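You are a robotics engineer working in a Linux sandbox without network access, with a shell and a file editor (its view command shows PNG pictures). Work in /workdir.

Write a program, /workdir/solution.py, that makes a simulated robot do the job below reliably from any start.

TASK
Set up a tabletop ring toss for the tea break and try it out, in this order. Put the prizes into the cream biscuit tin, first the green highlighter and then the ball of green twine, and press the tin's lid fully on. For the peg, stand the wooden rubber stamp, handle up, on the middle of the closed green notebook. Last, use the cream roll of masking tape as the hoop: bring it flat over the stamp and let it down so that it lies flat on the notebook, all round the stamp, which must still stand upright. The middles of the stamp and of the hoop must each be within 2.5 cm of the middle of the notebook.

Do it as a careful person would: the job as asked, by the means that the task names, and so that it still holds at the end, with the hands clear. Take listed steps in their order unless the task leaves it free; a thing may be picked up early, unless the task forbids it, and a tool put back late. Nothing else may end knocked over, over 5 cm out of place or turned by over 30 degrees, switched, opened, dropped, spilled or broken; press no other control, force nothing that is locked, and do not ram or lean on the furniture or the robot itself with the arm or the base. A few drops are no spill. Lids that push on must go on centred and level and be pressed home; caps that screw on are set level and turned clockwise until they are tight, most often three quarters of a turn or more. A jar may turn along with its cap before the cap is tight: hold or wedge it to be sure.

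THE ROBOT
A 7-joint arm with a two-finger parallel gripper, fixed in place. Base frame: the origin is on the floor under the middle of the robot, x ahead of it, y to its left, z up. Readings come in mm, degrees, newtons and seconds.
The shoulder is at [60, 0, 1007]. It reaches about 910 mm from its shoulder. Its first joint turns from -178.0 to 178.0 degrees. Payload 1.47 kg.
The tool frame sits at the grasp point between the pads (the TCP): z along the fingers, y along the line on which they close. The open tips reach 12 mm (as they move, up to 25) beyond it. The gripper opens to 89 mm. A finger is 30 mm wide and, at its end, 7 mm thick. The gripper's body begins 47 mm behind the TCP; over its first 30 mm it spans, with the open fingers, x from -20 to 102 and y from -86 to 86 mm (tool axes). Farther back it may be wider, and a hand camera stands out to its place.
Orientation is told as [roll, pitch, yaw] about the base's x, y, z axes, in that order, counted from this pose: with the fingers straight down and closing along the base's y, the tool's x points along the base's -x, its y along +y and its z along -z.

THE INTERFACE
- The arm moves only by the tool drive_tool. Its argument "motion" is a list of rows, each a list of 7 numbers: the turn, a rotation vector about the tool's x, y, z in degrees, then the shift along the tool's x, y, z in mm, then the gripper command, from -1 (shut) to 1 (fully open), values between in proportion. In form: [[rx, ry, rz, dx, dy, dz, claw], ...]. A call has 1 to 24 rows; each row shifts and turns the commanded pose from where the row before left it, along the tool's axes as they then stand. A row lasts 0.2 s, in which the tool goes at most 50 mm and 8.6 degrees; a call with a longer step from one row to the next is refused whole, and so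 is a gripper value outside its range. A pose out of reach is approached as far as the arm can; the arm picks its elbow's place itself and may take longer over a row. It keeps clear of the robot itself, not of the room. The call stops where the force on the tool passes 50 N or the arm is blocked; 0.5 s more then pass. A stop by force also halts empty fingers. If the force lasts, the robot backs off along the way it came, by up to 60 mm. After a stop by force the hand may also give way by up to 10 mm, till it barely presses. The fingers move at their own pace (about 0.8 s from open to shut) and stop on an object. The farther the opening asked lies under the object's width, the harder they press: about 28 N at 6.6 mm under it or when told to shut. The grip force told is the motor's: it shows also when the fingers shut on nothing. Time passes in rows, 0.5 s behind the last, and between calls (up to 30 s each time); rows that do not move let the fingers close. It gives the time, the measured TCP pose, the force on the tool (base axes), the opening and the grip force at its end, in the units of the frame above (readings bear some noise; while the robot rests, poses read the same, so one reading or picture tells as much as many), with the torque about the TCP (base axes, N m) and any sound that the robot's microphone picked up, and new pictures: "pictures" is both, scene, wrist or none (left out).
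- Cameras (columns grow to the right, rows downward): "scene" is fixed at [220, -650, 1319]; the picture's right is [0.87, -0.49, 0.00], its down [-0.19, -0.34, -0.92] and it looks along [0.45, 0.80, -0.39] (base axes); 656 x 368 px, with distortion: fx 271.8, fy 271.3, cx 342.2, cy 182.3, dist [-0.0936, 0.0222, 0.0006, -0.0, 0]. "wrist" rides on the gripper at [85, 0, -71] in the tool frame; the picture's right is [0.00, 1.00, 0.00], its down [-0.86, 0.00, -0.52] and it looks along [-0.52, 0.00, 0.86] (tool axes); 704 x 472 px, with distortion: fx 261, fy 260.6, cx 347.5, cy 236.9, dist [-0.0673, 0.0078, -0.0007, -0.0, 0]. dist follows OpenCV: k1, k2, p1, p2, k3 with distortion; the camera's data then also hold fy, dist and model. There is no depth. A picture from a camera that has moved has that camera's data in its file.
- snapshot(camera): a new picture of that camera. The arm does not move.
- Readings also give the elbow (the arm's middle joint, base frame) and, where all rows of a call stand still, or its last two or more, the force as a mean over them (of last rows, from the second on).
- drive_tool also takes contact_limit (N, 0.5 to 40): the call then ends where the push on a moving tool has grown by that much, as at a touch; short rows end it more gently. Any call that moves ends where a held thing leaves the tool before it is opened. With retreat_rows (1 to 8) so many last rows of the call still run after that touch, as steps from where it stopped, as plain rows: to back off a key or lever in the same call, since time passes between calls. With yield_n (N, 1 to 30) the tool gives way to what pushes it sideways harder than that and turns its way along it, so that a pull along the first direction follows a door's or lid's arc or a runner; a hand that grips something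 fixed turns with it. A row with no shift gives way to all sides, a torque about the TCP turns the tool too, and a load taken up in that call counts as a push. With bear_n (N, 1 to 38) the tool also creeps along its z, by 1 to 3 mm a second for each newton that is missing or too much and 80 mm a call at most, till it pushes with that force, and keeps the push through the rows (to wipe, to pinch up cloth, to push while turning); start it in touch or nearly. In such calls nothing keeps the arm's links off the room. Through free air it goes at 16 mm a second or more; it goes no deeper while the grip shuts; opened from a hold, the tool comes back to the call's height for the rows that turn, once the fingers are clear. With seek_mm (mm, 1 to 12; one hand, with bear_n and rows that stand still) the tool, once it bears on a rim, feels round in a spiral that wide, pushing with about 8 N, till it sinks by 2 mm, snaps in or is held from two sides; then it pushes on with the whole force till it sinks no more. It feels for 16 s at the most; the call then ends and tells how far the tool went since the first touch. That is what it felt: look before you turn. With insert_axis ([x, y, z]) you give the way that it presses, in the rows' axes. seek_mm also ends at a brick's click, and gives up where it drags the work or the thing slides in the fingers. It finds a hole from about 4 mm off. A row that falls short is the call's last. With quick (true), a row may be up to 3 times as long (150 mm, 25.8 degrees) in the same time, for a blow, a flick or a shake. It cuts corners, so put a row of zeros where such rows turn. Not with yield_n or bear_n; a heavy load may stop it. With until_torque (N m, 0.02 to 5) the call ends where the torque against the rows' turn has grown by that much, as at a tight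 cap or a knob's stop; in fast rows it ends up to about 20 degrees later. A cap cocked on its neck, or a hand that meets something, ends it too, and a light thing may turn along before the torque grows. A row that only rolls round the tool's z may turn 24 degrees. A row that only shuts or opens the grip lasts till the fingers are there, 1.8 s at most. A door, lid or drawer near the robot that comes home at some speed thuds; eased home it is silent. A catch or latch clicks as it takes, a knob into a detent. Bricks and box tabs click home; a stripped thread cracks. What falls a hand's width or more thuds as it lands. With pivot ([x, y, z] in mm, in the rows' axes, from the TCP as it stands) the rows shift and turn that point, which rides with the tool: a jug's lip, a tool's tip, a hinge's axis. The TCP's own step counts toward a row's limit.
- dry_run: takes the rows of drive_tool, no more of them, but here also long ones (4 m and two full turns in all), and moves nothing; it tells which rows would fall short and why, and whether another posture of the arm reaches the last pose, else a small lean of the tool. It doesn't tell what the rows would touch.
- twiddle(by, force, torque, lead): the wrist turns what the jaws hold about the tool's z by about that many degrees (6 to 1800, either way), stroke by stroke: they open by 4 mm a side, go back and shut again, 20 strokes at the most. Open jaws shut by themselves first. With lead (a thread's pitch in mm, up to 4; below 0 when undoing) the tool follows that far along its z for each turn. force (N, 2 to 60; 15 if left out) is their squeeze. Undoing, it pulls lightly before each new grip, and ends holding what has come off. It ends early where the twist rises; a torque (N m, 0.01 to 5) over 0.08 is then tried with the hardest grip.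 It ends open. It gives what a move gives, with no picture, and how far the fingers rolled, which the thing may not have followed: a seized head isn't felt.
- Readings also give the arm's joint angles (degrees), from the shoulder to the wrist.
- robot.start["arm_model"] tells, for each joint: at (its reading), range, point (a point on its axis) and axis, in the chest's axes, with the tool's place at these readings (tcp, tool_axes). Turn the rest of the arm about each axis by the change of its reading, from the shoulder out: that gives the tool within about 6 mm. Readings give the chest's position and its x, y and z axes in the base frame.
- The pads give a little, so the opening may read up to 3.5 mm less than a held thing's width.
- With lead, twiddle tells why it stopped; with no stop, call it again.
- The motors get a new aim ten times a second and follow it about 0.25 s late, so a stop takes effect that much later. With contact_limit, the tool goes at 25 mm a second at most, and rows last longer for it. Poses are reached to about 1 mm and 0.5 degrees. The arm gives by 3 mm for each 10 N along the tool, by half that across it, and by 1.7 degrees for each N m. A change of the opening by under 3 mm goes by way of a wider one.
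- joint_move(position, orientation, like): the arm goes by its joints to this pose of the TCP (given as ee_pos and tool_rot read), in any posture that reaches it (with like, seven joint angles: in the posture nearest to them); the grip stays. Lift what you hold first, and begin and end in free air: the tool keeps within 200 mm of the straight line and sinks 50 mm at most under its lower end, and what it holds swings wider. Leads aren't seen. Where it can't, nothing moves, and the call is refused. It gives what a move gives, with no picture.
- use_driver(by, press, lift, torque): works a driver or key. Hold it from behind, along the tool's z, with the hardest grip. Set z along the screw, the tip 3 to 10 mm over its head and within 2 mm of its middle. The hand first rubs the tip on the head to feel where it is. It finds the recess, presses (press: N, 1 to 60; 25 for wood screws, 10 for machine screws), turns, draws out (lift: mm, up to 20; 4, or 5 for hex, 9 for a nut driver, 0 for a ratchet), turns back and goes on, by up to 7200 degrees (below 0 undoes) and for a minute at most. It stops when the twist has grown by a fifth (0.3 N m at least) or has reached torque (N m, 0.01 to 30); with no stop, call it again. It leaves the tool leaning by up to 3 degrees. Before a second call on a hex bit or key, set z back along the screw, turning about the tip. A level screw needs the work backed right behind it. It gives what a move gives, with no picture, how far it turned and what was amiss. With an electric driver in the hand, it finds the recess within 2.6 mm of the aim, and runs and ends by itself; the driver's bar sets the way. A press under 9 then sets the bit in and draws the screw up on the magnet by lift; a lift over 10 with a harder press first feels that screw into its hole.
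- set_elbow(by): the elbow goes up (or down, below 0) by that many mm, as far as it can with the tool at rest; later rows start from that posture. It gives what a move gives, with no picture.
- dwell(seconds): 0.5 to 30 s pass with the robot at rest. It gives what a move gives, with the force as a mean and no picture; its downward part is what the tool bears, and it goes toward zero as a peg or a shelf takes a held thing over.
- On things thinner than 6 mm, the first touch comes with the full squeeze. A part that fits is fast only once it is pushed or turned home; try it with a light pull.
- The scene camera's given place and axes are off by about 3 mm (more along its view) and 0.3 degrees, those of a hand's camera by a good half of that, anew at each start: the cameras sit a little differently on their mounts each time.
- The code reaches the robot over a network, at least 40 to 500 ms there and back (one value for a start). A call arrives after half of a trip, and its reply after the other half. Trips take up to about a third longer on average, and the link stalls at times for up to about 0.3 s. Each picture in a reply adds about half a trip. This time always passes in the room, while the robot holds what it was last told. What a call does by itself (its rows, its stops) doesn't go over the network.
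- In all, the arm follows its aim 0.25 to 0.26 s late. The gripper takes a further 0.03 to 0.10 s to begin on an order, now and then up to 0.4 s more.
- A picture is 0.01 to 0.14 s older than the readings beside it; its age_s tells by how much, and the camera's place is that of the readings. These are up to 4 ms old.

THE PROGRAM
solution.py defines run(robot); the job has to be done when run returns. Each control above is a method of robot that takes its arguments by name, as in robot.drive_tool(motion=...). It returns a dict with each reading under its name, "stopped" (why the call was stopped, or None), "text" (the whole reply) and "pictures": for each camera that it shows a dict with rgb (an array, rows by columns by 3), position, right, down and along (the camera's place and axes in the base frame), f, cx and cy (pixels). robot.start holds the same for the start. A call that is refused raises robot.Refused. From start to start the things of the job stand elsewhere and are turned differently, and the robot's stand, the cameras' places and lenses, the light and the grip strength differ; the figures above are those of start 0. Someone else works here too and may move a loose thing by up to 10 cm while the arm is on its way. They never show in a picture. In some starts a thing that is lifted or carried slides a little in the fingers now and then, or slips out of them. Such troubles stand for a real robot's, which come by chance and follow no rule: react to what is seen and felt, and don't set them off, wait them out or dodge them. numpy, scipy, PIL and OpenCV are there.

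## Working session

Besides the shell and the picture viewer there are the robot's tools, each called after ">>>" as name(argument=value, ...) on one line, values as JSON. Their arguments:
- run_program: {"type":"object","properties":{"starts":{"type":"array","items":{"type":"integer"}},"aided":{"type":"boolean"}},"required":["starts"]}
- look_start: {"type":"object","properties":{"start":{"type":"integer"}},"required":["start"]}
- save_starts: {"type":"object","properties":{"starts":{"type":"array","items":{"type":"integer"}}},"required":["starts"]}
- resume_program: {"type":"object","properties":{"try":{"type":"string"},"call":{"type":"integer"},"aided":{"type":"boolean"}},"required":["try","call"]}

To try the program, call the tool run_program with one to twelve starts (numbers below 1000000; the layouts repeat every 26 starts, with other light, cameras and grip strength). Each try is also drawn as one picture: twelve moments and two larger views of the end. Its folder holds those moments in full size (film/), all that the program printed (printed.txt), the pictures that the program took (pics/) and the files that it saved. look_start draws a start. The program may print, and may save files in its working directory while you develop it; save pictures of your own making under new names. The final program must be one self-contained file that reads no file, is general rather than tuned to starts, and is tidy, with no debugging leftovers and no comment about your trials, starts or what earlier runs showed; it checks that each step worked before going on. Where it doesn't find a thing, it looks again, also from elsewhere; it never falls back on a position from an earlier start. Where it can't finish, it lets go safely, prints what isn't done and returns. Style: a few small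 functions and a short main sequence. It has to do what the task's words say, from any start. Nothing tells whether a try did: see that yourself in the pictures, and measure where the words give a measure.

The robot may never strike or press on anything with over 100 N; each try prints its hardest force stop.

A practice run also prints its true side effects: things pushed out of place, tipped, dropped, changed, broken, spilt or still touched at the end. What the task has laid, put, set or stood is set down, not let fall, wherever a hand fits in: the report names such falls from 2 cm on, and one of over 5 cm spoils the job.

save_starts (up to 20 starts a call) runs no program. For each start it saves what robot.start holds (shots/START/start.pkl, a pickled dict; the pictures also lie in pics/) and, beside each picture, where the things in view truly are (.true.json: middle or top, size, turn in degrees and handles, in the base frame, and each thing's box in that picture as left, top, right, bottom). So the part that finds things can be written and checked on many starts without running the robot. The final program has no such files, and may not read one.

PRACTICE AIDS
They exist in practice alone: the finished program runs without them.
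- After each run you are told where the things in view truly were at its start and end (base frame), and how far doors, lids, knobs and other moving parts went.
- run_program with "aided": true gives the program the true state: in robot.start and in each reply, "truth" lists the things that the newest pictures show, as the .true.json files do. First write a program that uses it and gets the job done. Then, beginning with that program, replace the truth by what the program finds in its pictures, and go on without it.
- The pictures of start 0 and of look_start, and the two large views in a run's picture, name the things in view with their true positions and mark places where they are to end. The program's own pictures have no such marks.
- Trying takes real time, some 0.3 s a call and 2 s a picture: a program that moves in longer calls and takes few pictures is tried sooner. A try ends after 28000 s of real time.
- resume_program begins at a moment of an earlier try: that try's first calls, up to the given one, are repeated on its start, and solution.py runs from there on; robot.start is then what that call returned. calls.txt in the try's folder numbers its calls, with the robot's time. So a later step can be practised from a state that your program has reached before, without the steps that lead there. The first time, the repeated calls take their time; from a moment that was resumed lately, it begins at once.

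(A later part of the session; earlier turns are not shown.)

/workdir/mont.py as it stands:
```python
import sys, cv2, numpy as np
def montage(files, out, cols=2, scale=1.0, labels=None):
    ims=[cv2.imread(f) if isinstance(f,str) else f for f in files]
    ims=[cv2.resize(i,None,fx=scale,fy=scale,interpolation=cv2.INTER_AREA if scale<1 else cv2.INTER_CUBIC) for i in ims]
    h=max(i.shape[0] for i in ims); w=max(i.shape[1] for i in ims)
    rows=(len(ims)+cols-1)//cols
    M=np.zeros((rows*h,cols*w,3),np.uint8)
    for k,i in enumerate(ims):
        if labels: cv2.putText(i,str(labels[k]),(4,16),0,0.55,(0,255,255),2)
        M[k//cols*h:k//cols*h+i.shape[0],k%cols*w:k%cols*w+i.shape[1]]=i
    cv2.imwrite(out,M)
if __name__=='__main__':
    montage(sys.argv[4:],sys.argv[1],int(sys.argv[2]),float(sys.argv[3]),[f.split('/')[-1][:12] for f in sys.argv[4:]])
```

```bash
cd /workdir && cat src/a_geometry.py src/b_vision.py
```

```text
"""Tabletop ring toss: prizes into the tin, lid on, stamp on the notebook, tape round the stamp.

Things are found by fitting their known outlines to pictures of the wrist camera.
Lengths are in mm and angles in degrees, in the base frame unless said otherwise.
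"""
import re
from collections import namedtuple
from itertools import product

import cv2
import numpy as np
from scipy.signal import fftconvolve
from scipy.spatial.transform import Rotation

TABLE = 750.0
SHOULDER = np.array([60.0, 0.0, 1007.0])
UP = np.array([0.0, 0.0, 1.0])
TOOL_ZERO = np.diag([-1.0, 1.0, -1.0])
CAMERA = np.array([85.0, 0.0, -71.0])
FULL_OPENING = 89.0
TIN_RIM, TIN_FLOOR, LID_SKIRT, NOTEBOOK_TOP = 85.0, 4.0, 14.0, 13.0


# ---------------------------------------------------------------- geometry

class Pose(namedtuple("Pose", "p R")):
    """A place and three axes; a @ b is the pose b, given in the frame a."""

    def __matmul__(self, other):
        return Pose(self.p + self.R @ other.p, self.R @ other.R)

    def inverse(self):
        return Pose(-self.R.T @ self.p, self.R.T)

    def apply(self, points):
        return np.asarray(points, float) @ self.R.T + self.p

    def shifted(self, by):
        return Pose(self.p + by, self.R)


def turn(vector):
    return cv2.Rodrigues(np.radians(vector))[0]


def turn_between(a, b):
    """The rotation vector, in the axes a, that takes them to the axes b."""
    return Rotation.from_matrix(a.T @ b).as_rotvec(degrees=True)


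def level(heading):
    return turn(UP * heading)[:, 0]


def heading_of(vector):
    return np.degrees(np.arctan2(vector[1], vector[0]))


def bearing(point):
    return heading_of(point - SHOULDER)


def apart(a, b):
    """Distance seen from above."""
    return np.hypot(a[0] - b[0], a[1] - b[1])


def at_height(point, z):
    return np.array([point[0], point[1], z])


def tilt(pose):
    return np.degrees(np.arccos(np.clip(pose.R[2, 2], -1, 1)))


def alike(a, b, distance, angle):
    return np.linalg.norm(a.p - b.p) < distance and np.linalg.norm(turn_between(a.R, b.R)) < angle


def wrap(angle, period=360.0):
    return (angle + period / 2) % period - period / 2


def attitude(heading, lean):
    """Tool axes with the camera toward the heading and the fingers leaning that way."""
    return turn(UP * heading) @ turn([0, -lean, 0]) @ np.diag([1.0, -1.0, -1.0])


def tool_heading(axes):
    return heading_of(axes[:, 1]) + 90


def lathe(*profile):
    """Points on the circles (height, radius) about the z axis."""
    a = np.linspace(0, 2 * np.pi, 60, endpoint=False)
    return np.vstack([np.column_stack([r * np.cos(a), r * np.sin(a), 0 * a + z]) for z, r in profile])


def block(x, y, z, gap=1000.0):
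    """A grid of points that fills the box with these three ranges."""
    return np.array(list(product(*(np.linspace(a, b, int((b - a) / gap) + 2) for a, b in (x, y, z)))))


def tip_reach(opening):
    """How far the fingertips stand beyond the TCP."""
    return np.sqrt(55.0**2 - (opening / 2 - 9) ** 2) - 30.0


def finger_boxes(opening):
    """Boxes round the two fingers and their links, in the tool frame."""
    y, z = opening / 2, tip_reach(opening)
    boxes = [((-15, 15), (y, y + 8), (z - 20, z)), ((-15, 15), (y, y + 14), (z - 38, z - 20)),
             ((-13, 13), (y + 4, y + 24), (z - 50, z - 38)), ((-13, 13), (y + 8, y + 36), (z - 70, z - 50)),
             ((-8, 8), (35, 53 + 0.75 * y), (-70, -43))]
    return boxes + [(bx, (-by[1], -by[0]), bz) for bx, by, bz in boxes]


# Palm, wrist, connector and camera, in the tool frame.
HAND_BOXES = [((-20, 20), (-52, 52), (-80, -47)), ((-40, 40), (-52, 52), (-280, -80)),
              ((-65, -30), (-25, 25), (-135, -85)), ((70, 104), (-17, 17), (-95, -58))]
HAND_CORNERS = np.vstack([block(*box) for box in HAND_BOXES])


# ---------------------------------------------------------------- the things

# Each thing's origin is the middle of its foot when it stands as it should.
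# parts: convex point sets whose outline is fitted; slack: how far the real outline may stray from theirs;
# colour: the map that shows it (None: plain edges); skin: points that must look cream;
# yaws: turns to be tried; rests: the ways it can lie.
Kind = namedtuple("Kind", "parts slack colour skin yaws rests")
UPRIGHT = (np.eye(3),)
KINDS = {
    "highlighter": Kind([lathe(*product(range(-57, 58, 19), [8.5]))[:, ::-1] + [0, 0, 8.5]], 1.5, "green", None, range(0, 180, 12), UPRIGHT),
    "twine": Kind([lathe((0, 28), (3, 33), (10, 36), (22, 37), (48, 37), (60, 36.5), (67, 34), (70, 29))], 2.5, "green", None,
                  range(0, 180, 45), UPRIGHT + (turn([90, 0, 0]),)),
    "notebook": Kind([block((-76, 76), (-105, 105), (13, 13), gap=30)], 1.5, "green", None, range(0, 180, 10), UPRIGHT),
    "stamp": Kind([lathe((36, 7), (52, 13.5), (58, 15.3), (63, 15.7), (68, 14.6), (73, 11.2), (77, 5), (78, 0)),
                   lathe((20, 7), (36, 7)), block((-30, 30), (-13, 13), (10, 20), gap=12)], 1.2, "wood", None,
                  range(0, 360, 30), UPRIGHT + (turn([87, 0, 0]), turn([0, 109, 0]))),
    "tin": Kind([lathe((TIN_RIM, 97.5)), lathe((2, 97))], 0.8, None, None, [0], UPRIGHT),
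    "lid": Kind([lathe((LID_SKIRT, 101))], 0.8, None, lathe((15, 45), (15, 85)), [0], UPRIGHT),
    "tape": Kind([lathe((25, 56)), lathe((25, 41))], 0.8, None, lathe((25, 45), (25, 52)), [0], UPRIGHT),
}


def body(name):
    return np.vstack(KINDS[name].parts)


# ---------------------------------------------------------------- vision

def ramp(value, low, high):
    return np.clip((value - low) / (high - low), 0, 1)


def white_balance(picture):
    """Channel gains that make the gripper's white body, at the foot of the wrist picture, grey."""
    rows, columns = picture["rgb"].shape[:2]
    white = np.median(picture["rgb"][-rows // 20:, columns * 2 // 5:columns * 3 // 5].reshape(-1, 3), axis=0)
    return white.mean() / white


class View:
    """A wrist picture with its colour maps. Pixel positions are those of a lens without distortion."""

    def __init__(self, picture, gains, tool, opening):
        self.eye = Pose(np.array(picture["position"]), np.column_stack([picture[k] for k in ("right", "down", "along")]))
        self.lens = picture
        self.rgb = cv2.GaussianBlur(np.float32(picture["rgb"] * gains / 255), (0, 0), 0.6)
        hue, saturation, value = cv2.split(cv2.cvtColor(self.rgb, cv2.COLOR_RGB2HSV))
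        lit = ramp(value * saturation, 0.015, 0.04)
        self.maps = {
            "green": ramp(abs(hue - 122), 26, 18) * ramp(saturation, 0.08, 0.3) * lit,
            "wood": ramp(abs(hue - 29.5), 9, 6) * ramp(saturation, 0.2, 0.45) * ramp(saturation, 0.8, 0.7) * lit,
            "cream": np.maximum(ramp(abs(hue - 50), 28, 18) * ramp(abs(saturation - 0.16), 0.13, 0.09) * ramp(value, 0.2, 0.3),
                                picture["rgb"].max(axis=2) > 245).astype(np.float32),
        }
        self.free = np.ones(hue.shape, np.float32)
        for box in finger_boxes(opening) + HAND_BOXES[:1]:
            self.hide(tool.apply(block(*box, gap=15)))

    def project(self, points):
        q = (points - self.eye.p) @ self.eye.R
        return self.lens["f"] * q[..., :2] / np.maximum(q[..., 2:], 1.0)

    def pixels(self, uv):
        x, y = np.moveaxis(np.clip(uv / self.lens["f"], -2, 2), -1, 0)
        k1, k2, p1, p2, k3 = self.lens["dist"]
        r = x * x + y * y
        g = 1 + r * (k1 + r * (k2 + r * k3))
        return np.stack([self.lens["cx"] + self.lens["f"] * (x * g + 2 * p1 * x * y + p2 * (r + 2 * x * x)),
                         self.lens["cy"] + self.lens["fy"] * (y * g + 2 * p2 * x * y + p1 * (r + 2 * y * y))], -1)

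    def sample(self, image, uv):
        at = np.float32(self.pixels(uv))
        return cv2.remap(image, at if at.ndim == 3 else at[None], None, cv2.INTER_LINEAR)

    def hide(self, points):
        """Leave out the part of the picture that this convex body covers."""
        hull = cv2.convexHull(np.int32(self.pixels(self.project(points)).round()))
        cv2.fillConvexPoly(self.free, hull, 0)
        cv2.polylines(self.free, [hull], True, 0, 3)

    def from_above(self, image, grid):
        """The image laid out on a grid of points, and where that is in sight."""
        uv = self.project(grid)
        return self.sample(image, uv), np.float32(self.sample(self.free, uv) > 0.99)


def outline(view, kind, pose):
    """Points of the thing's outline in its own frame, with their outward normals in the picture."""
    rims, sides = [], []
    for part in kind.parts:
        uv = view.project(pose.apply(part))
        order = cv2.convexHull(np.float32(uv), returnPoints=False)[:, 0]
        order = np.append(order, order[0])
        steps = np.diff(uv[order], axis=0)
        lengths = np.linalg.norm(steps, axis=1) + 1e-9
        normals = steps[:, ::-1] * [1, -1] / lengths[:, None]
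        run = np.append(0, np.cumsum(lengths))
        at = np.arange(0.5, run[-1], max(2.0, run[-1] / 120))
        points = np.column_stack([np.interp(at, run, column) for column in part[order].T])
        rims.append((points, normals[np.searchsorted(run, at) - 1]))
        sides.append((normals, np.sum(normals * uv[order[:-1]], axis=1)))
    shown = []
    for i, (points, normals) in enumerate(rims):
        uv, keep = view.project(pose.apply(points)), np.ones(len(points), bool)
        for j, (faces, offsets) in enumerate(sides):
            if kind.colour and j != i:
                keep &= (uv @ faces.T - offsets).max(axis=1) > 1.0
        shown.append(np.hstack([points, normals])[keep])
    return np.hsplit(np.vstack(shown), [3])


def edges(view, kind, uv, normals, reach):
    """For each outline point: the offset of the likeliest edge along its normal, its strength, and if it is in sight."""
    offsets = np.linspace(-reach, reach, 2 * int(2 * reach) + 1)
    line = uv[:, None] + offsets[:, None] * normals[:, None]
    inner, outer = line - normals[:, None], line + normals[:, None]
    if kind.colour:
        image = view.maps[kind.colour]
        step = np.maximum(view.sample(image, inner) - view.sample(image, outer), 0)
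        strength = step / (step + 0.25)
    else:
        step = np.linalg.norm(view.sample(view.rgb, inner) - view.sample(view.rgb, outer), axis=2)
        strength = step / (step + 0.04)
    if kind.skin is not None:
        beside = [view.sample(view.maps["cream"], line + side * normals[:, None]) for side in (-2.5, 2.5)]
        strength *= 0.4 + 0.6 * np.maximum(*beside)
    clear = np.minimum(view.sample(view.free, inner), view.sample(view.free, outer)) > 0.99
    peak = (step >= np.roll(step, 1, 1)) & (step >= np.roll(step, -1, 1)) & clear
    peak[:, [0, -1]] = False
    strength = strength * peak
    best = np.argmax(strength * np.exp(-0.5 * (offsets / reach) ** 2), axis=1)
    return offsets[best], strength[np.arange(len(uv)), best], clear[:, len(offsets) // 2]


# score: how well the picture bears the pose out, from 0 to 1; share: how much of the outline is in sight.
Sighting = namedtuple("Sighting", "pose score share")
FLAT, PROPPED = (30, 30, 2, 0.01, 0.01, 30), (30, 30, 8, 8, 8, 0.01)
BLEED = 1.0  # pixels by which blur may swell or shrink a coloured patch


def judge(view, kind, pose):
    points, normals = outline(view, kind, pose)
    if len(points) < 8:
        return Sighting(pose, 0.0, 0.0)
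    scale = view.lens["f"] / np.linalg.norm(pose.p - view.eye.p)
    uv, slack = view.project(pose.apply(points)), 1.0 + kind.slack * scale
    offset, strength, clear = edges(view, kind, uv, normals, slack + 2)
    if clear.sum() < 8:
        return Sighting(pose, 0.0, 0.0)
    if kind.colour:
        offset -= np.clip(np.mean(offset[clear]), -BLEED, BLEED)
    score = np.mean(((abs(offset) <= slack) * ramp(strength, 0.2, 0.45))[clear])
    if kind.skin is not None:
        skin = view.project(pose.apply(kind.skin))
        free = view.sample(view.free, skin)
        score *= ramp(np.sum(view.sample(view.maps["cream"], skin) * free) / max(free.sum(), 1.0), 0.2, 0.6)
    return Sighting(pose, float(score), float(clear.mean()))


def fit(view, kind, start, leeway=FLAT, frame=None, reach=10.0):
    """Draw the outline onto the picture's edges. Leeway: the likely shifts along and turns about the frame's axes."""
    frame = frame or Pose(start.p, np.eye(3))
    scale = view.lens["f"] / np.linalg.norm(start.p - view.eye.p)

    def varied(x):
        return frame @ Pose(x[:3] * leeway[:3], turn(x[3:6] * leeway[3:])) @ frame.inverse() @ start

    x = np.zeros(7)
    for narrowing in (1, 1, 0.7, 0.5, 0.3, 0.2):
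        width = max(3.5, reach * scale * narrowing)
        points, normals = outline(view, kind, varied(x))
        if len(points) < 8:
            break
        uv = view.project(varied(x).apply(points))
        offset, strength, _ = edges(view, kind, uv, normals, width)
        slopes = [np.sum((view.project(varied(x + d).apply(points)) - uv) * normals, axis=1) / 1e-3 for d in np.eye(7)[:6] * 1e-3]
        slopes = np.column_stack(slopes + [np.full(len(uv), BLEED / 2 if kind.colour else 0)])
        offset -= slopes[:, 6] * x[6]
        change = np.zeros(7)
        for spread in (1.5, 0.8, 0.4, 0.3):
            weight = 0.3 * strength**2 / (1 + ((offset - slopes @ change) / (spread * width)) ** 2) ** 2
            change = np.linalg.solve(slopes.T * weight @ slopes + np.eye(7), slopes.T * weight @ offset - x)
        x += change
    return judge(view, kind, varied(x))


def fit_lying(view, kind, start):
    """Fit a thing that lies as at the start; a wide one may also prove to be propped up on something."""
    flat = fit(view, kind, start)
    if kind.skin is not None and flat.score < 0.85:
        propped = fit(view, kind, start, PROPPED)
        if propped.score > flat.score + 0.15 and tilt(propped.pose) > 3:
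            return propped
    return flat._replace(pose=Pose(at_height(flat.pose.p, start.p[2]), flat.pose.R))


def fit_held(view, kind, tool, hold, swing):
    """Fit a thing in the fingers, which may have slid, or swung between the pads by about that many degrees."""
    best = Sighting(tool @ hold, 0.0, 0.0)
    for pitch, reach in ((0, 6), (0, 14), (2, 14), (-2, 14), (4, 14), (-4, 14)):
        start = tool @ Pose(np.zeros(3), turn([0, pitch * swing, 0])) @ hold
        seen = fit(view, kind, start, (6, 3, 6, swing / 5, swing, swing / 5), tool, reach)
        if seen.score > best.score + 0.05:
            best = seen
        if best.score > 0.9:
            break
    return best


def support(views, kind, pose):
    """The pose's score over all the views that show it, a little less if they show little of it."""
    seen = [fit(view, kind, pose, (4, 4, 2, 0.01, 0.01, 5), reach=6) for view in views]
    return sum(each.share**2 * each.score for each in seen) / (0.08 + sum(each.share**2 for each in seen))


def ring_scores(image, free, radius):
    """How well a circle of this radius, in cells, follows edges when centred on each cell."""
    dx, dy = (cv2.Sobel(image, cv2.CV_32F, *order) / 4 for order in ((1, 0), (0, 1)))
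    gradient = dx + 1j * dy
    edge = np.sum(gradient**2, axis=2) * cv2.erode(free, None) / (np.sum(abs(gradient) ** 2, axis=2) + 0.04**2)
    y, x = np.mgrid[-30:31, -30:31]
    ring = ramp(abs(np.hypot(x, y) - radius), 1.2, 0.3)
    return fftconvolve(edge, ring / ring.sum() * np.exp(-2j * np.arctan2(y, x)), "same").real


def patch_scores(image, footprint):
    """How much more a colour fills the footprint, in cells, than its margin when centred on each cell."""
    half = int(max(abs(part).max() for part in footprint)) + 6
    inside = np.zeros((2 * half + 1,) * 2, np.float32)
    for part in footprint:
        cv2.fillConvexPoly(inside, cv2.convexHull(np.int32(half + 0.5 - part)), 1)
    margin = cv2.dilate(inside, cv2.getStructuringElement(cv2.MORPH_ELLIPSE, (9, 9))) - cv2.dilate(inside, None)
    return fftconvolve(image, inside / inside.sum() - margin / margin.sum(), "same")


def guesses(view, kind, rest, floor, middle, radius, count=4, cell=4.0):
    """Rough poses, within the radius of the middle, of a thing that lies on the floor in the way rest."""
    upright = rest[2, 2] > 0.9
    foot = floor - (0 if upright else (np.vstack(kind.parts) @ rest[2]).min())
    key = (kind.parts[0] @ rest.T).mean(axis=0)
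    y, x = np.mgrid[-radius - 120:radius + 120:cell, -radius - 120:radius + 120:cell]
    grid = np.dstack([x + middle[0], y + middle[1], 0 * x + foot + key[2]])
    image, free = view.from_above(view.maps[kind.colour] if kind.colour else view.rgb, grid)
    yaws = np.array(kind.yaws)
    round_top = upright and np.isclose(*np.ptp(kind.parts[0][:, :2], axis=0))
    if kind.colour is None:
        scores = [ring_scores(image, free, kind.parts[0][0, 0] / cell)]
    else:
        parts = [(part @ rest.T - key) / cell for part in kind.parts[:1 if round_top else None]]
        scores = [patch_scores(np.where(free, image, 0.25), [(part @ turn(UP * yaw).T)[:, :2] for part in parts])
                  for yaw in yaws[:1 if round_top else None]]
    best = np.max(scores, axis=0) * (np.hypot(x, y) <= radius)
    for _ in range(count):
        at = np.unravel_index(np.argmax(best), best.shape)
        if best[at] < 0.2:
            return
        best[np.hypot(x - x[at], y - y[at]) < 25] = 0
        for yaw in yaws[yaws < 180][::2] if round_top and len(kind.parts) > 1 else yaws[[np.argmax([s[at] for s in scores])]]:
            yield Pose(grid[at] - turn(UP * yaw) @ key, turn(UP * yaw) @ rest)
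```

```bash
cd /workdir && cat src/c_arm.py src/d_plans.py
```

```text
# ---------------------------------------------------------------- the arm

class Mishap(Exception):
    """Something went wrong that another attempt may put right."""


def high_pose(azimuth, aside=0.0, lean=31.0):
    """A tool pose high over the near edge of the table."""
    return Pose(at_height(SHOULDER + level(azimuth) * 420, TABLE + 420), attitude(azimuth + aside, lean))


def looking_pose(point, height=250.0):
    """A tool pose that looks down on the point; far out, it keeps back from what stands behind."""
    radii, radius, heading = (320, 520, 700, 850), apart(point, SHOULDER), bearing(point)
    axes = attitude(heading, np.interp(radius, radii, (10, 31, 31, 45)))
    eye = at_height(point, TABLE + height) - level(heading) * np.interp(radius, radii, (-60, 20, 50, 90))
    return Pose(eye - axes @ CAMERA, axes)


class Arm:
    """Moves given in the base frame, and pictures from the wrist."""

    def __init__(self, robot):
        self.robot, self.reading = robot, robot.start
        self.gains = white_balance(robot.start["pictures"]["wrist"])
        self.opening, self.heard_snap = FULL_OPENING, False

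    @property
    def pose(self):
        axes = Rotation.from_euler("xyz", self.reading["tool_rot"], degrees=True).as_matrix() @ TOOL_ZERO
        return Pose(np.array(self.reading["ee_pos"]), axes)

    @property
    def width(self):
        return self.reading["gripper_width"]

    def view(self):
        return View(self.robot.snapshot(camera="wrist")["pictures"]["wrist"], self.gains, self.pose, self.width)

    def drive(self, rows, **options):
        """Run the rows; tell whether they ran to their end."""
        claw = 2 * self.opening / FULL_OPENING - 1
        self.reading = self.robot.drive_tool(motion=[[*map(float, row), claw] for row in rows], **options)
        self.heard_snap |= bool(re.search("heard:.*snap", self.reading["text"]))
        return not self.reading["stopped"]

    def grip(self, opening):
        self.opening = opening
        self.drive([np.zeros(6)])

    def follow(self, poses, step, **options):
        """Go through the poses in straight lines; tell whether nothing stopped the tool."""
        rows, last = [], self.pose
        for pose in poses:
            shift, swing = pose.p - last.p, turn_between(last.R, pose.R)
            count = int(max(np.linalg.norm(shift) / step, np.linalg.norm(swing) / 8)) + 1
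            rows += [[*swing / count, *(shift / count @ last.R @ turn(swing * k / count))] for k in range(count)]
            last = pose
        return all(self.drive(rows[k:k + 24], **options) for k in range(0, len(rows), 24))

    def go(self, *poses, step=45.0):
        """Move through free air, and make sure of arriving."""
        for path in (poses, poses[-1:]):
            if not alike(self.pose, poses[-1], 1.8, 1.2) and not self.follow(path, step):
                raise Mishap(self.reading["stopped"])
        if not alike(self.pose, poses[-1], 6, 3):
            raise Mishap("the arm fell short")

    def come_down(self, pose, step=5.0, limit=4.0):
        """Line up over the pose and sink to it, or till something is touched; give the height left."""
        self.go(Pose(at_height(pose.p, self.pose.p[2]), pose.R))
        self.follow([pose], step, contact_limit=limit)
        return self.pose.p[2] - pose.p[2]

    def press(self, force):
        """Feel round for a fit below the tool and push it home."""
        self.drive(np.zeros((2, 6)), bear_n=force, seek_mm=7, insert_axis=(-UP @ self.pose.R).tolist())

    def unwind(self):
        """Take up a relaxed posture, with every joint far from its stops."""
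        azimuth = float(np.clip(bearing(self.pose.p), -15, 55))
        pose = high_pose(azimuth)
        if self.pose.p[2] < TABLE + 300:
            self.follow([Pose(pose.p, self.pose.R)], 45)
        angles = Rotation.from_matrix(pose.R @ TOOL_ZERO).as_euler("xyz", degrees=True)
        try:
            self.reading = self.robot.joint_move(position=pose.p.tolist(), orientation=angles.tolist(),
                                                 like=[azimuth, -30, 0, 120, 0, 55, 0])
        except self.robot.Refused:
            self.follow([pose], 45)


# ---------------------------------------------------------------- grasps and goals
# A grasp is a pose of the tool, a goal a pose of the thing; each comes with a penalty.

def pinch(point, heading, lean, width, lowest):
    """The tool pose whose pads cover the point, with their lower corner at the height lowest."""
    axes = attitude(heading, lean)
    depth = (point[2] - lowest - 15 * abs(axes[2, 0])) / -axes[2, 2]
    return Pose(point + axes[:, 2] * (depth - tip_reach(width)), axes)


def highlighter_grasps(pose):
    heading = heading_of(pose.R[:, 0])
    return [(pinch(pose.apply([shift, 0, 8.5]), heading + flip, lean, 17, pose.p[2] + 2), (shift / 6) ** 2 + abs(lean - 12) / 3)
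            for flip, lean, shift in product((0, 180), (0, 10, 20, 30), (-30, -15, 0, 15, 30))]


def twine_grasps(pose):
    middle = pose.apply([0, 0, 35])
    standing = abs(pose.R[2, 2]) > 0.7
    headings = bearing(middle) + np.arange(-90, 91, 15) if standing else heading_of(pose.R[:, 2]) + np.arange(0, 360, 90)
    return [(Pose(middle + UP * 8, attitude(heading, lean)), abs(lean - 15) / 4) for heading, lean in product(headings, (5, 15, 25))]


def lid_grasps(pose):
    knob = pose.apply([0, 0, 28])
    return [(pinch(knob, bearing(knob) + aside, lean, 20, knob[2] - 9), abs(lean - 16) / 2)
            for aside, lean in product(range(-60, 61, 30), (10, 18, 23))]


def stamp_grasps(pose):
    knob = pose.apply([0, 0, 62])
    if tilt(pose) > 45:
        return [(pinch(knob, heading_of(pose.R[:, 2]) + flip, lean, 31, knob[2] - 13), 0)
                for flip, lean in ((180, 45), (180, 52), (0, -20), (0, -28))]
    return [(Pose(knob, attitude(bearing(knob) + aside, lean)) @ Pose(-8 * UP, np.eye(3)), abs(aside) / 10 + (lean - 30) / 5)
            for aside, lean in product(range(-30, 31, 15), (30, 40, 50))]


def tape_grasps(pose):
    return [(pinch(pose.apply(20 * UP) + level(heading + 90) * side, heading, 40, 21, pose.p[2] + 3), 0)
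            for heading, side in product(bearing(pose.p) + np.arange(-90, 91, 15), (-45.5, 45.5))]


def all_round(axes=np.eye(3)):
    return [turn(UP * yaw) @ axes for yaw in range(0, 360, 15)]


def highlighter_goals(poses, hold):
    """To one side of the tin, which leaves room for the twine."""
    middle = poses["tin"].p + UP * TIN_FLOOR
    return [(Pose(middle + axes @ [ahead, side, 0], axes), abs(ahead) / 10)
            for axes, ahead, side in product(all_round(), (-15, 0, 15), (-25, 25))]


def twine_goals(poses, hold):
    """On the tin's floor beside the highlighter, so that the lid can shut."""
    across = poses["highlighter"].R[:, 1]
    aside = (poses["highlighter"].p - poses["tin"].p) @ across
    middle = poses["tin"].p + UP * (TIN_FLOOR + 35) - across * np.copysign(np.clip(58 - abs(aside), 15, 48), aside)
    return [(Pose(middle - axes[:, 2] * 35, axes), 0) for axes in all_round(poses["twine"].R)]


def lid_goals(poses, hold):
    return [(Pose(poses["tin"].p + UP * (TIN_RIM - LID_SKIRT), axes), 0) for axes in all_round()]


def stamp_goals(poses, hold):
    """With its long side pointing a way along which the hand can later bring the tape."""
    middle = poses["notebook"].p + UP * NOTEBOOK_TOP
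    return [(Pose(middle, axes), min(strain(Pose(middle, attitude(heading_of(axes[:, 0]) + flip, 40))) for flip in (0, 180)))
            for axes in all_round()]


def tape_goals(poses, hold):
    """With the finger that is inside the roll beside the stamp's long side."""
    stamp = poses["stamp"]
    yaw = heading_of(stamp.R[:, 0]) - tool_heading(hold.R.T)
    return [(Pose(stamp.p, turn(UP * (yaw + flip + askew))), abs(askew)) for flip, askew in product((0, 180), (-12, 0, 12))]


# base: what the thing is put on; width: the opening that holds it; opening, release: those before and after.
Handling = namedtuple("Handling", "base width opening release grasps goals")
HANDLING = {
    "highlighter": Handling("tin", 16, 34, 28, highlighter_grasps, highlighter_goals),
    "twine": Handling("tin", 72, FULL_OPENING, 84, twine_grasps, twine_goals),
    "lid": Handling("tin", 21, 44, 44, lid_grasps, lid_goals),
    "stamp": Handling("notebook", 31, 55, 55, stamp_grasps, stamp_goals),
    "tape": Handling("stamp", 21, 44, 30, tape_grasps, tape_goals),
}


def strain(tool):
    """A penalty for a tool pose that stretches, folds or twists the arm."""
    flange = tool.apply(-247 * UP) - SHOULDER
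    along = flange @ tool.R[:, 2]
    wrist = np.hypot(along, np.sqrt(max(flange @ flange - along**2, 0)) - 76)
    twist = abs(wrap(tool_heading(tool.R) - bearing(tool.p)))
    return max(0, wrist - 600) + max(0, 230 - wrist) / 2 + max(0, twist - 100) + (twist / 35) ** 2


def crowding(tool, opening, obstacles):
    """A penalty for a hand that, sinking to this pose, passes near the obstacle points or the table."""
    low, high = np.array(finger_boxes(opening) + HAND_BOXES, float).transpose(2, 0, 1)
    near = obstacles[np.linalg.norm(obstacles - tool.p, axis=1) < 220]
    points = tool.inverse().apply(np.vstack([near - UP * rise for rise in (0, 15, 30, 45)]))[:, None]
    beyond = np.maximum(low - points, points - high)
    gaps = np.linalg.norm(np.maximum(beyond, 0), axis=2) + np.minimum(beyond.max(axis=2), 0)
    return 3 * max(0, 12 - gaps.min(initial=tool.apply(HAND_CORNERS)[:, 2].min() - TABLE - 15))


def easiest(options, further):
    """The cost and index of the best of the (tool pose, penalty) options; further(tool) adds to the cost."""
    best = (np.inf, None)
    for cost, index in sorted((penalty + strain(tool), index) for index, (tool, penalty) in enumerate(options)):
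        if cost < best[0]:
            best = min(best, (cost + further(options[index][0]), index))
    return best
```

```bash
cd /workdir && cat src/e_bench.py src/f_steps.py src/z_debug.py
```

```text
# ---------------------------------------------------------------- finding, picking and placing

SURVEYS = ([(-15,), (20,), (55,)], [(-15, -45, 50), (5, 0, 50), (35, 0, 50), (55, 45, 50)], [(-5, 0, 10), (20, 0, 10), (45, 0, 10)])
CARRYING_HEIGHT = TABLE + 120


class Bench:
    """Where the things are, and the ways to handle them."""

    def __init__(self, robot):
        self.arm = Arm(robot)
        self.poses, self.homes = {}, {}  # where each thing is, and where it was first picked up
        self.fresh = set()  # the things that the latest close look has confirmed
        self.held, self.hold = None, None  # the thing in the hand, and its pose in the tool frame
        self.tried = []  # the grasps begun so far

    # Moving about

    def lifted(self, tool):
        """The tool pose, raised till the hand and its load clear the things on the table."""
        points = [HAND_CORNERS, [25 * UP]] + ([self.hold.apply(body(self.held))] if self.held else [])
        return tool.shifted(UP * max(0, CARRYING_HEIGHT - tool.apply(np.vstack(points))[:, 2].min()))

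    def rise(self):
        self.arm.go(self.lifted(self.arm.pose), step=25)

    def travel(self, goal):
        """Go to above the goal, turning the wrist the way that doesn't wind it up."""
        start = self.arm.pose
        twists = [wrap(tool_heading(pose.R) - bearing(pose.p)) + bearing(pose.p) for pose in (start, goal)]
        halfway = Pose((start.p + goal.p) / 2, turn(UP * (twists[1] - twists[0]) / 2) @ start.R)
        self.arm.go(*map(self.lifted, (start, halfway, goal)))

    # Finding things

    def floor(self, name, point):
        """The height of what the thing would lie on at this point."""
        others = {other: pose.inverse().apply(point) for other, pose in self.poses.items() if other != name}
        if name in ("tin", "notebook"):
            return TABLE
        if "lid" in others and np.hypot(*others["lid"][:2]) < 100:
            return self.poses["lid"].p[2] + LID_SKIRT + 1
        if "tin" in others and np.hypot(*others["tin"][:2]) < 98:
            return TABLE + (TIN_RIM - LID_SKIRT if name == "lid" else TIN_FLOOR)
        if "notebook" in others and all(abs(others["notebook"][:2]) < (77, 105)):
            return TABLE + NOTEBOOK_TOP
        return TABLE

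    def refit(self, view, name):
        """Correct the thing's pose a little; tell whether the view shows it there."""
        last = self.poses[name]
        seen = fit_lying(view, KINDS[name], last)
        if seen.score > 0.62 and seen.share > 0.2 and apart(seen.pose.p, last.p) < 18:
            self.poses[name] = seen.pose
            return True
        return False

    def search(self, views, name, radius):
        """Take the pose that the views bear out best, within the radius of their eyes; tell whether there is one."""
        kind, found = KINDS[name], []
        floors = {TABLE} | {self.floor(name, pose.p) for pose in self.poses.values()}
        for view, rest, floor in product(views, kind.rests, floors):
            for guess in guesses(view, kind, rest, floor, view.eye.p, radius):
                if abs(self.floor(name, guess.p) - floor) > 1:
                    continue
                seen = fit_lying(view, kind, guess)
                if seen.score > 0.6 and seen.share > 0.4:
                    found.append((support(views, kind, seen.pose), seen.pose))
        score, pose = max(found, key=lambda item: item[0], default=(0, None))
        if score > 0.62:
            self.poses[name] = pose
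        return score > 0.62

    def survey(self, names):
        """Look over the whole table, from more and more places, till these things are found."""
        self.arm.opening, self.fresh = FULL_OPENING, set()
        for places in SURVEYS:
            views = []
            for place in sorted(places, reverse=bool(bearing(self.arm.pose.p) > 20)):
                self.travel(high_pose(*place))
                views.append(self.arm.view())
            names = [name for name in names if not self.search(views, name, 600)]
            if not names:
                return
        raise Mishap("can't find the " + " or the ".join(names))

    def find(self, name):
        """Make sure from close by where the thing is, and those that lie with it."""
        for _ in range(5):
            if name in self.fresh:
                return
            if name not in self.poses:
                self.survey([other for other in KINDS if other not in self.poses])
            point, self.arm.opening = self.poses[name].p, FULL_OPENING
            self.travel(looking_pose(point))
            view = self.arm.view()
            self.fresh = {other for other, pose in self.poses.items() if apart(pose.p, point) < 70 and self.refit(view, other)}
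            if name not in self.fresh and not self.search([view], name, 240):
                self.survey([name])
        raise Mishap(f"can't make out the {name}")

    # Planning

    def obstacles(self, floor, *ignored):
        points = np.vstack([pose.apply(body(name)) for name, pose in self.poses.items() if name not in ignored])
        return points[points[:, 2] > floor + 1]

    def placings(self, name, hold):
        """The tool poses, with penalties, that bring the thing to its goals when it is held like this."""
        return [(goal @ hold.inverse(), penalty) for goal, penalty in HANDLING[name].goals(self.poses, hold)]

    def best_placing(self, name, hold):
        handling = HANDLING[name]
        obstacles = self.obstacles(TABLE + NOTEBOOK_TOP, name, "stamp" if name == "tape" else name)
        return easiest(self.placings(name, hold), lambda tool: crowding(tool, handling.release, obstacles))

    def best_grasp(self, name):
        handling, pose = HANDLING[name], self.poses[name]
        obstacles = self.obstacles(pose.apply(body(name))[:, 2].min(), name)

        def further(tool):
            placing, _ = easiest(self.placings(name, tool.inverse() @ pose), lambda _: 0)
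            repeats = sum(alike(tool, earlier, 10, 6) for earlier in self.tried)
            return crowding(tool, handling.opening, obstacles) + placing + 4 * repeats

        return easiest(handling.grasps(pose), further)

    # Picking up

    def aim_at(self, name, choice):
        """The chosen grasp, corrected by a new picture."""
        if not self.refit(self.arm.view(), name):
            raise Mishap(f"the {name} is no longer where it was")
        return HANDLING[name].grasps(self.poses[name])[choice][0]

    def pick(self, name):
        handling, arm = HANDLING[name], self.arm
        _, choice = self.best_grasp(name)
        grasp = handling.grasps(self.poses[name])[choice][0]
        self.tried.append(grasp)
        arm.opening, self.fresh = handling.opening, set()
        self.travel(grasp)
        arm.come_down(self.aim_at(name, choice).shifted(UP * 25))
        arm.come_down(self.aim_at(name, choice), step=3)
        if not alike(arm.pose, self.aim_at(name, choice), 6, 5):
            raise Mishap(f"the fingers aren't round the {name}")
        arm.grip(0)
        if abs(arm.width - handling.width) > 5:
            arm.grip(handling.opening)
            raise Mishap(f"the fingers didn't get hold of the {name}")
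        self.held, self.hold = name, arm.pose.inverse() @ self.poses[name]
        self.homes.setdefault(name, self.poses[name])
        self.rise()

    # Setting down

    def gripping(self):
        return self.arm.width > HANDLING[self.held].width - 8

    def check_load(self):
        """See how the load sits in the fingers now, and that its base is still in place."""
        name, base, tool = self.held, HANDLING[self.held].base, self.arm.pose
        if not self.gripping():
            raise Mishap(f"the {name} slipped out of the fingers")
        view, expected = self.arm.view(), tool @ self.hold
        seen = fit_held(view, KINDS[name], tool, self.hold, 0.01 if name == "twine" else 8)
        if seen.score < 0.5:
            raise Mishap(f"can't see how the {name} is held")
        self.hold = tool.inverse() @ Pose(at_height(seen.pose.p, expected.p[2]), seen.pose.R)
        if name != "lid" and not self.refit(view, base):
            raise Mishap(f"the {base} is no longer where it was")

    def bring(self):
        """Carry the load over its goal and line it up just above; give the tool pose that sets it down."""
        _, choice = self.best_placing(self.held, self.hold)
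        for _ in range(3):
            self.travel(self.placings(self.held, self.hold)[choice][0])
            self.check_load()
            aim = self.placings(self.held, self.hold)[choice][0]
            unhindered = self.arm.come_down(aim.shifted(UP * 30)) < 4
            self.check_load()
            better = self.placings(self.held, self.hold)[choice][0]
            if unhindered and alike(aim, better, 12, 8):
                return better
        raise Mishap(f"the way down isn't free for the {self.held}")

    def touch_down(self, aim):
        """Sink gently till the load is borne; give how far above the aim that was."""
        return self.arm.come_down(aim.shifted(UP * -12), step=1.5, limit=2.5) - 12

    def let_go(self, pose):
        """Open the fingers on the load, which now has about this pose, and draw back upward."""
        name, self.held = self.held, None
        self.poses[name] = pose
        self.arm.grip(HANDLING[name].release)
        self.rise()

    def place(self):
        for _ in range(3):
            aim = self.bring()
            if -8 < self.touch_down(aim) < 12 and self.gripping():
                return self.let_go(aim @ self.hold)
        raise Mishap(f"the {self.held} doesn't come to rest at the right height")

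    def put_back(self):
        """Set the load down where it was first picked up."""
        name, last, home = self.held, self.poses[self.held], self.homes[self.held]
        point = at_height(home.p, TABLE + last.p[2] - self.floor(name, last.p))
        options = [(Pose(point, axes) @ self.hold.inverse(), 10 * abs(axes[:, 0] @ home.R[:, 1])) for axes in all_round(last.R)]
        obstacles = self.obstacles(TABLE, name)
        aim = options[easiest(options, lambda tool: crowding(tool, HANDLING[name].release, obstacles))[1]][0]
        self.travel(aim)
        self.arm.come_down(aim.shifted(UP * 20))
        self.touch_down(aim)
        self.let_go(aim @ self.hold)

    def recover(self):
        """After a mishap: put back what is still held, and free the arm."""
        if self.held and self.gripping():
            self.put_back()
        elif self.held:
            name, self.held = self.held, None
            self.poses[name] = Pose(at_height(self.arm.pose.apply(self.hold.p), TABLE), np.eye(3))
        self.fresh = set()
        self.rise()


# ---------------------------------------------------------------- the job

def move(bench, name, in_place):
    """Put the thing on its base unless it is there already; tell whether it is seen there afterwards."""
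    def seen_in_place():
        bench.find(HANDLING[name].base)
        bench.find(name)
        return in_place(bench.poses[name], bench.poses)

    if seen_in_place():
        return True
    bench.pick(name)
    bench.place()
    return seen_in_place()


def in_tin(pose, poses):
    return apart(pose.p, poses["tin"].p) < 80 and pose.p[2] < TABLE + 45


def on_middle(pose, poses, tolerance=12):
    return apart(pose.p, poses["notebook"].p) < tolerance and tilt(pose) < 4


def round_stamp(pose, poses):
    return apart(pose.p, poses["stamp"].p) < 20 and on_middle(pose, poses, 20) and on_middle(poses["stamp"], poses, 20)


def close_tin(bench):
    arm = bench.arm
    bench.find("tin")
    bench.find("lid")
    bench.pick("lid")
    for _ in range(3):
        aim = bench.bring()
        bench.touch_down(aim)
        arm.heard_snap = False
        arm.press(20)
        if not arm.heard_snap and arm.pose.p[2] < aim.p[2] + 5:
            arm.press(30)
        if arm.heard_snap or abs(arm.pose.p[2] - aim.p[2]) < 5 and bench.gripping():
            bench.let_go(aim @ bench.hold)
            return True
    raise Mishap("the lid doesn't go home")


def ring_stamp(bench):
    """Lay the tape round the stamp, first standing that up again if it has been upset."""
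    bench.find("notebook")
    bench.find("stamp")
    if on_middle(bench.poses["stamp"], bench.poses, 16):
        return move(bench, "tape", round_stamp)
    bench.find("tape")
    if round_stamp(bench.poses["tape"], bench.poses):
        return True
    if "tape" in bench.homes and min(apart(bench.poses["tape"].p, bench.poses[name].p) for name in ("notebook", "stamp")) < 130:
        bench.pick("tape")
        bench.put_back()
    move(bench, "stamp", on_middle)
    return False


STEPS = {
    "put the highlighter into the tin": lambda bench: move(bench, "highlighter", in_tin),
    "put the twine into the tin": lambda bench: move(bench, "twine", in_tin),
    "press the lid on": close_tin,
    "stand the stamp on the notebook": lambda bench: move(bench, "stamp", on_middle),
    "lay the tape round the stamp": ring_stamp,
}


def persist(bench, step, attempts=15):
    """Try the step till it is seen to have worked; tell whether it did."""
    for _ in range(attempts):
        try:
            if step(bench):
                return True
        except (Mishap, bench.arm.robot.Refused) as mishap:
            print("Trying again:", mishap)
            try:
                bench.recover()
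            except Mishap:
                bench.arm.unwind()
    return False


def run(robot):
    bench = Bench(robot)
    bench.arm.unwind()
    to_do = list(STEPS)
    while to_do and persist(bench, STEPS[to_do[0]]):
        to_do.pop(0)
    print("Not done: " + "; ".join(to_do) if to_do else "The ring toss is set up and tried out.")


# ---- development logging
import pickle as _pickle, time as _time, traceback as _tb, inspect as _inspect
_OUT, _LOG = open("out.txt", "w"), []
def _say(*a): print(*a, file=_OUT, flush=True)
_KNOWN = ('time_s','ee_pos','tool_rot','wrist_force','ft_torque','gripper_width','finger_force','joint angles','elbow','chest position','chest axes',"joints allow a turn about the tool's z of",'truth')
def _where(): return ">".join(f.function for f in _inspect.stack(0)[2:7][::-1] if f.function not in ("<genexpr>", "wrapped", "follow", "<lambda>", "persist", "run", "_drive", "_view"))
_drive0, _view0, _fit0, _run0 = Arm.drive, Arm.view, fit, run
def _drive(self, rows, **kw):
    ok = _drive0(self, rows, **kw); st = self.reading
    extra = [l[:170] for l in st['text'].split('\n') if l.split(':')[0] not in _KNOWN and 'mean force' not in l and 'changed by as much' not in l]
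    _say(f"  t{st['time_s']} {_where()} n{len(rows)} p{st['ee_pos']} F{st['wrist_force']} w{st['gripper_width']} f{st['finger_force']} q{np.round(st['joint angles']).astype(int).tolist()} e{st['elbow'][2]:.0f}", 'STOP' if st['stopped'] else '', extra or '')
    return ok
def _view(self):
    v = _view0(self); _say(f"  VIEW {len(_LOG)} {_where()}")
    _LOG.append((_where(), dict(ee_pos=self.reading['ee_pos'], tool_rot=self.reading['tool_rot'], gripper_width=self.width, gains=self.gains,
                 pictures={'wrist': {k: x for k, x in v.lens.items() if k != 'rgb'}}, png=cv2.imencode('.png', v.lens['rgb'])[1].tobytes(), fits=[])))
    return v
def _note(caller, kind, start, s):
    n = [n for n in KINDS if KINDS[n] is kind][0]; _LOG[-1][1]['fits'].append((n, s.pose.p, s.pose.R, s.score, s.share))
    _say(f"      {caller} {n} score {s.score:.2f} share {s.share:.2f} at {s.pose.p.round(1)} moved {(s.pose.p - start.p).round(1)} turned {np.linalg.norm(turn_between(start.R, s.pose.R)):.1f} tilt {tilt(s.pose):.1f}")
_lying0, _held0 = fit_lying, fit_held
def fit_lying(view, kind, start):
    s = _lying0(view, kind, start)
    if _inspect.currentframe().f_back.f_code.co_name == "refit": _note("refit", kind, start, s)
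    return s
def fit_held(view, kind, tool, hold, swing):
    s = _held0(view, kind, tool, hold, swing); _note("held", kind, tool @ hold, s); return s
Arm.drive, Arm.view = _drive, _view
def _trace(name, show):
    f = getattr(Bench, name)
    def wrapped(self, *a):
        t = _time.process_time(); r = f(self, *a); _say(f"    {name}", show(self, a, r), f"cpu {_time.process_time() - t:.1f}"); return r
    setattr(Bench, name, wrapped)
_trace("search", lambda s, a, r: f"{a[1]} {r} " + (f"{s.poses[a[1]].p.round(1)} tilt {tilt(s.poses[a[1]]):.0f}" if r else ""))
_trace("best_grasp", lambda s, a, r: f"{a[0]} cost {r[0]:.1f} choice {r[1]}")
_trace("touch_down", lambda s, a, r: f"{s.held} {r:.1f}")
_init0 = Mishap.__init__
def _init(self, *a): _init0(self, *a); _say("MISHAP", *a)
Mishap.__init__ = _init
def run(robot):
    try: _run0(robot)
    except BaseException: _say(_tb.format_exc()); raise
    finally: _pickle.dump(_LOG, open("log.pkl", "wb"))
```

```bash
cd /workdir && for s in 8 10; do echo "=== $s"; grep -n -E "MISHAP|STOP|heard|search|touch_down|left the tool" runs/014_start$s/out.txt | cut -c1-330; done
```

```text
=== 8
8:    search highlighter True [191.2 325.5 750. ] tilt 0 cpu 0.6
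9:    search twine True [300. 367. 750.] tilt 0 cpu 0.7
10:    search notebook True [442.3 259.9 750. ] tilt 0 cpu 0.7
11:    search stamp True [637.2 395.7 750. ] tilt 0 cpu 2.2
12:    search tin True [393.9 520.8 750. ] tilt 0 cpu 0.5
13:    search lid True [133.4 570.7 750. ] tilt 0 cpu 1.0
14:    search tape True [657.5 -46.5 750. ] tilt 0 cpu 1.3
19:    search tin True [482.7 490.1 750. ] tilt 0 cpu 0.1
47:  t59.8 touch_down>come_down n24 p[466.0, 512.3, 785.6] F[0.5, -0.6, 0.6] w15.7 f19.9 q[70, 44, -24, 92, 28, 39, -25] e1187 STOP 
48:    touch_down highlighter 2.1 cpu 0.0
79:  t96.4 touch_down>come_down n24 p[510.9, 473.7, 798.2] F[-0.6, 0.6, 0.5] w72.5 f19.9 q[76, 53, -37, 79, 17, 55, 75] e1148 STOP 
80:    touch_down twine 0.1 cpu 0.0
106:  t123.0 bring>travel>go n9 p[134.9, 563.8, 904.1] F[0.8, 0.3, -0.2] w0.0 f16.1 q[85, 12, -3, 119, 1, 31, 0] e1284 STOP ['stopped in row 1: the held thing left the tool; the commanded pose is now the measured one']
107:MISHAP stopped in row 1: the held thing left the tool; the commanded pose is now the measured one
136:  t156.8 touch_down>come_down n24 p[476.5, 485.9, 878.9] F[0.0, 0.5, -1.6] w21.2 f19.6 q[56, 26, -7, 103, 5, 32, -2] e1246 STOP 
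137:    touch_down lid 9.9 cpu 0.0
138:  t160.4 close_tin>press n2 p[477.6, 486.5, 868.4] F[-0.6, -1.1, 0.2] w21.2 f19.6 q[55, 27, -6, 105, 6, 29, -3] e1246 STOP ['the tool went since the first touch: [0.6, 0.9, -1.3]', 'heard: snap', 'stopped in row 2: it sank and bears again, or is held from two sides; the commanded pose is now the measured one']
169:  t194.3 touch_down>come_down n24 p[444.2, 257.0, 832.2] F[0.0, 0.2, -0.1] w30.7 f19.9 q[24, 5, 6, 141, 59, 26, -102] e1295 STOP 
170:    touch_down stamp -0.2 cpu 0.0
201:  t226.4 touch_down>come_down>go n1 p[438.7, 214.6, 827.9] F[0.1, 0.5, -1.0] w21.2 f19.6 q[89, 17, -34, 142, 97, -21, -45] e1271  
202:  t231.7 touch_down>come_down n24 p[438.4, 213.8, 798.0] F[-1.0, 0.6, -0.9] w21.2 f20.1 q[86, 21, -32, 149, 71, -20, -16] e1265 STOP 
203:    touch_down tape 1.0 cpu 0.0
=== 10
8:    search highlighter True [250.4 249.1 750. ] tilt 0 cpu 0.6
9:    search twine True [187.5 372.6 750. ] tilt 0 cpu 0.7
10:    search notebook True [468.5 191.1 750. ] tilt 0 cpu 0.8
11:    search stamp True [610.2 400.4 750. ] tilt 0 cpu 2.4
12:    search tin True [415.2 494.9 750. ] tilt 0 cpu 0.6
13:    search lid True [135.2 570.3 750. ] tilt 0 cpu 1.0
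14:    search tape False  cpu 1.3
24:    search tape True [765.5 -93.6 750. ] tilt 0 cpu 1.7
56:  t62.8 touch_down>come_down>go n1 p[402.1, 520.6, 812.0] F[-1.6, -0.2, -0.3] w16.9 f27.5 q[17, 41, 45, 106, -56, 36, 50] e1206  
57:  t67.3 touch_down>come_down n24 p[401.9, 520.2, 786.2] F[0.2, -0.5, 1.1] w16.9 f27.6 q[18, 44, 43, 105, -60, 34, 53] e1193 STOP 
58:    touch_down highlighter 3.2 cpu 0.0
73:MISHAP the twine is no longer where it was
83:    search twine True [228.4 329.6 750. ] tilt 0 cpu 0.3
98:  t95.5 pick>rise>go n5 p[229.5, 328.2, 913.3] F[-0.1, 0.5, 0.0] w0.0 f22.6 q[-67, 39, 129, 153, -44, 46, 32] e1255 STOP ['stopped in row 5: the held thing left the tool; the commanded pose is now the measured one']
99:MISHAP stopped in row 5: the held thing left the tool; the commanded pose is now the measured one
129:  t126.8 touch_down>come_down n24 p[438.5, 471.8, 797.8] F[0.2, 0.1, 0.3] w72.5 f27.6 q[-90, -49, 136, 90, 21, 56, 87] e1169 STOP 
130:    touch_down twine 0.9 cpu 0.0
162:  t157.1 touch_down>come_down n24 p[411.3, 493.8, 869.7] F[-0.5, -0.2, 0.6] w21.3 f27.7 q[-90, -27, 141, 110, 31, 33, -24] e1250 STOP 
163:    touch_down lid 1.6 cpu 0.0
164:  t159.7 close_tin>press n2 p[410.8, 493.4, 868.4] F[-0.9, -1.1, 1.1] w21.3 f27.8 q[-89, -27, 141, 112, 32, 31, -25] e1248 STOP ['the tool went since the first touch: [-0.4, -0.3, -1.1]', 'heard: snap', 'stopped in row 2: it sank and bears again, or is held from two sides; the commanded pose is now the measured one']
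198:  t192.8 touch_down>come_down n24 p[465.2, 192.4, 837.7] F[0.0, -0.6, 0.5] w30.7 f28.0 q[-101, -2, 124, 144, 58, 24, -94] e1296 STOP 
199:    touch_down stamp 6.0 cpu 0.0
223:  t216.9 bring>travel>go n11 p[448.5, 151.9, 890.8] F[0.1, -0.1, -0.6] w0.0 f22.4 q[-46, -97, 85, 153, 91, 58, -3] e980 STOP ['heard: thud', 'stopped in row 11: the held thing left the tool; the commanded pose is now the measured one']
224:MISHAP stopped in row 11: the held thing left the tool; the commanded pose is now the measured one
234:    search tape True [585.7  75.5 750. ] tilt 0 cpu 0.3
251:  t235.7 pick>rise>go n1 p[583.0, 27.6, 889.2] F[-0.5, 0.4, -0.1] w0.0 f22.1 q[-91, -80, 83, 139, 115, 68, -67] e1061 STOP ['stopped in row 1: the held thing left the tool; the commanded pose is now the measured one']
252:MISHAP stopped in row 1: the held thing left the tool; the commanded pose is now the measured one
261:    search tape True [567.9  56.  750. ] tilt 0 cpu 0.3
287:  t262.2 touch_down>come_down>go n1 p[444.6, 156.6, 825.0] F[0.1, 0.3, -0.3] w21.3 f28.1 q[-44, -97, 98, 152, 98, 52, 2] e966  
288:  t267.0 touch_down>come_down n24 p[444.9, 155.9, 795.1] F[0.9, 0.1, -1.1] w21.3 f27.2 q[-44, -98, 104, 151, 104, 50, 3] e956 STOP 
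289:    touch_down tape -0.0 cpu 0.0
```

```bash
cd /workdir && cat summ.py; cat lv.py; ls runs/014_start10
```

```text
import sys,glob,re,numpy as np
for d in sorted(glob.glob(f'/workdir/runs/{sys.argv[1]}_*'),key=lambda x:int(x.split('start')[-1])):
    T=open(d+'/out.txt').read().split('\n')
    td=[l.split()[1][:4]+l.split()[2] for l in T if l.startswith('    touch_down')]
    el=min(int(m.group(1)) for l in T for m in [re.search(r' e(\d+) ',l)] if m)
    sc={}
    for l in T:
        m=re.match(r'      (refit|held) (\w+) score ([\d.]+)',l)
        if m and float(m.group(3))>0.45: k=m.group(1)[0]+m.group(2)[:4]; sc[k]=min(sc.get(k,1),float(m.group(3)))
    print(d.split('/')[-1],'elbow',el,'snaps',sum('snap' in l for l in T),'reach',sum('reach' in l for l in T),'td',' '.join(td),'| low',{k:v for k,v in sc.items() if v<0.75})
"""lv.py RUN cols scale idx... : montage of logged views with the fitted outlines"""
import sys,glob,pickle
exec(open('/workdir/clean.py').read())
from mont import montage
def load(run): return pickle.load(open(sorted(glob.glob(f'/workdir/runs/*{run}'))[-1]+'/log.pkl','rb'))
def toolpose(s): return Pose(np.array(s['ee_pos']),Rotation.from_euler('xyz',s['tool_rot'],degrees=True).as_matrix()@TOOL_ZERO)
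def mkview(s): return View(dict(s['pictures']['wrist'],rgb=cv2.imdecode(np.frombuffer(s['png'],np.uint8),1)),s['gains'],toolpose(s),s['gripper_width'])
def draw(v,fits):
    im=v.lens['rgb'][...,::-1].copy()
    for n,p,R,sc,sh in fits:
        pose=Pose(p,R); pts,_=outline(v,KINDS[n],pose)
        for q in v.pixels(v.project(pose.apply(pts))): cv2.circle(im,(int(q[0]*16),int(q[1]*16)),12,(0,0,255),-1,cv2.LINE_AA,4)
    return im
if __name__=='__main__':
    ims=[];lab=[]
    for a in sys.argv[4:]:
        run,i=a.split(':') if ':' in a else (sys.argv[1],a); t,s=load(run)[int(i)]
        ims.append(draw(mkview(s),s['fits'])); lab.append(f"{a} {t.split('>')[-1]} "+' '.join(f'{f[0][:4]} {f[3]:.2f}' for f in s['fits']))
    montage(ims,'/workdir/v/a.png',int(sys.argv[2]),float(sys.argv[3]),lab)
calls.txt
film
film.png
log.pkl
out.txt
pics
printed.txt
solution.py
```

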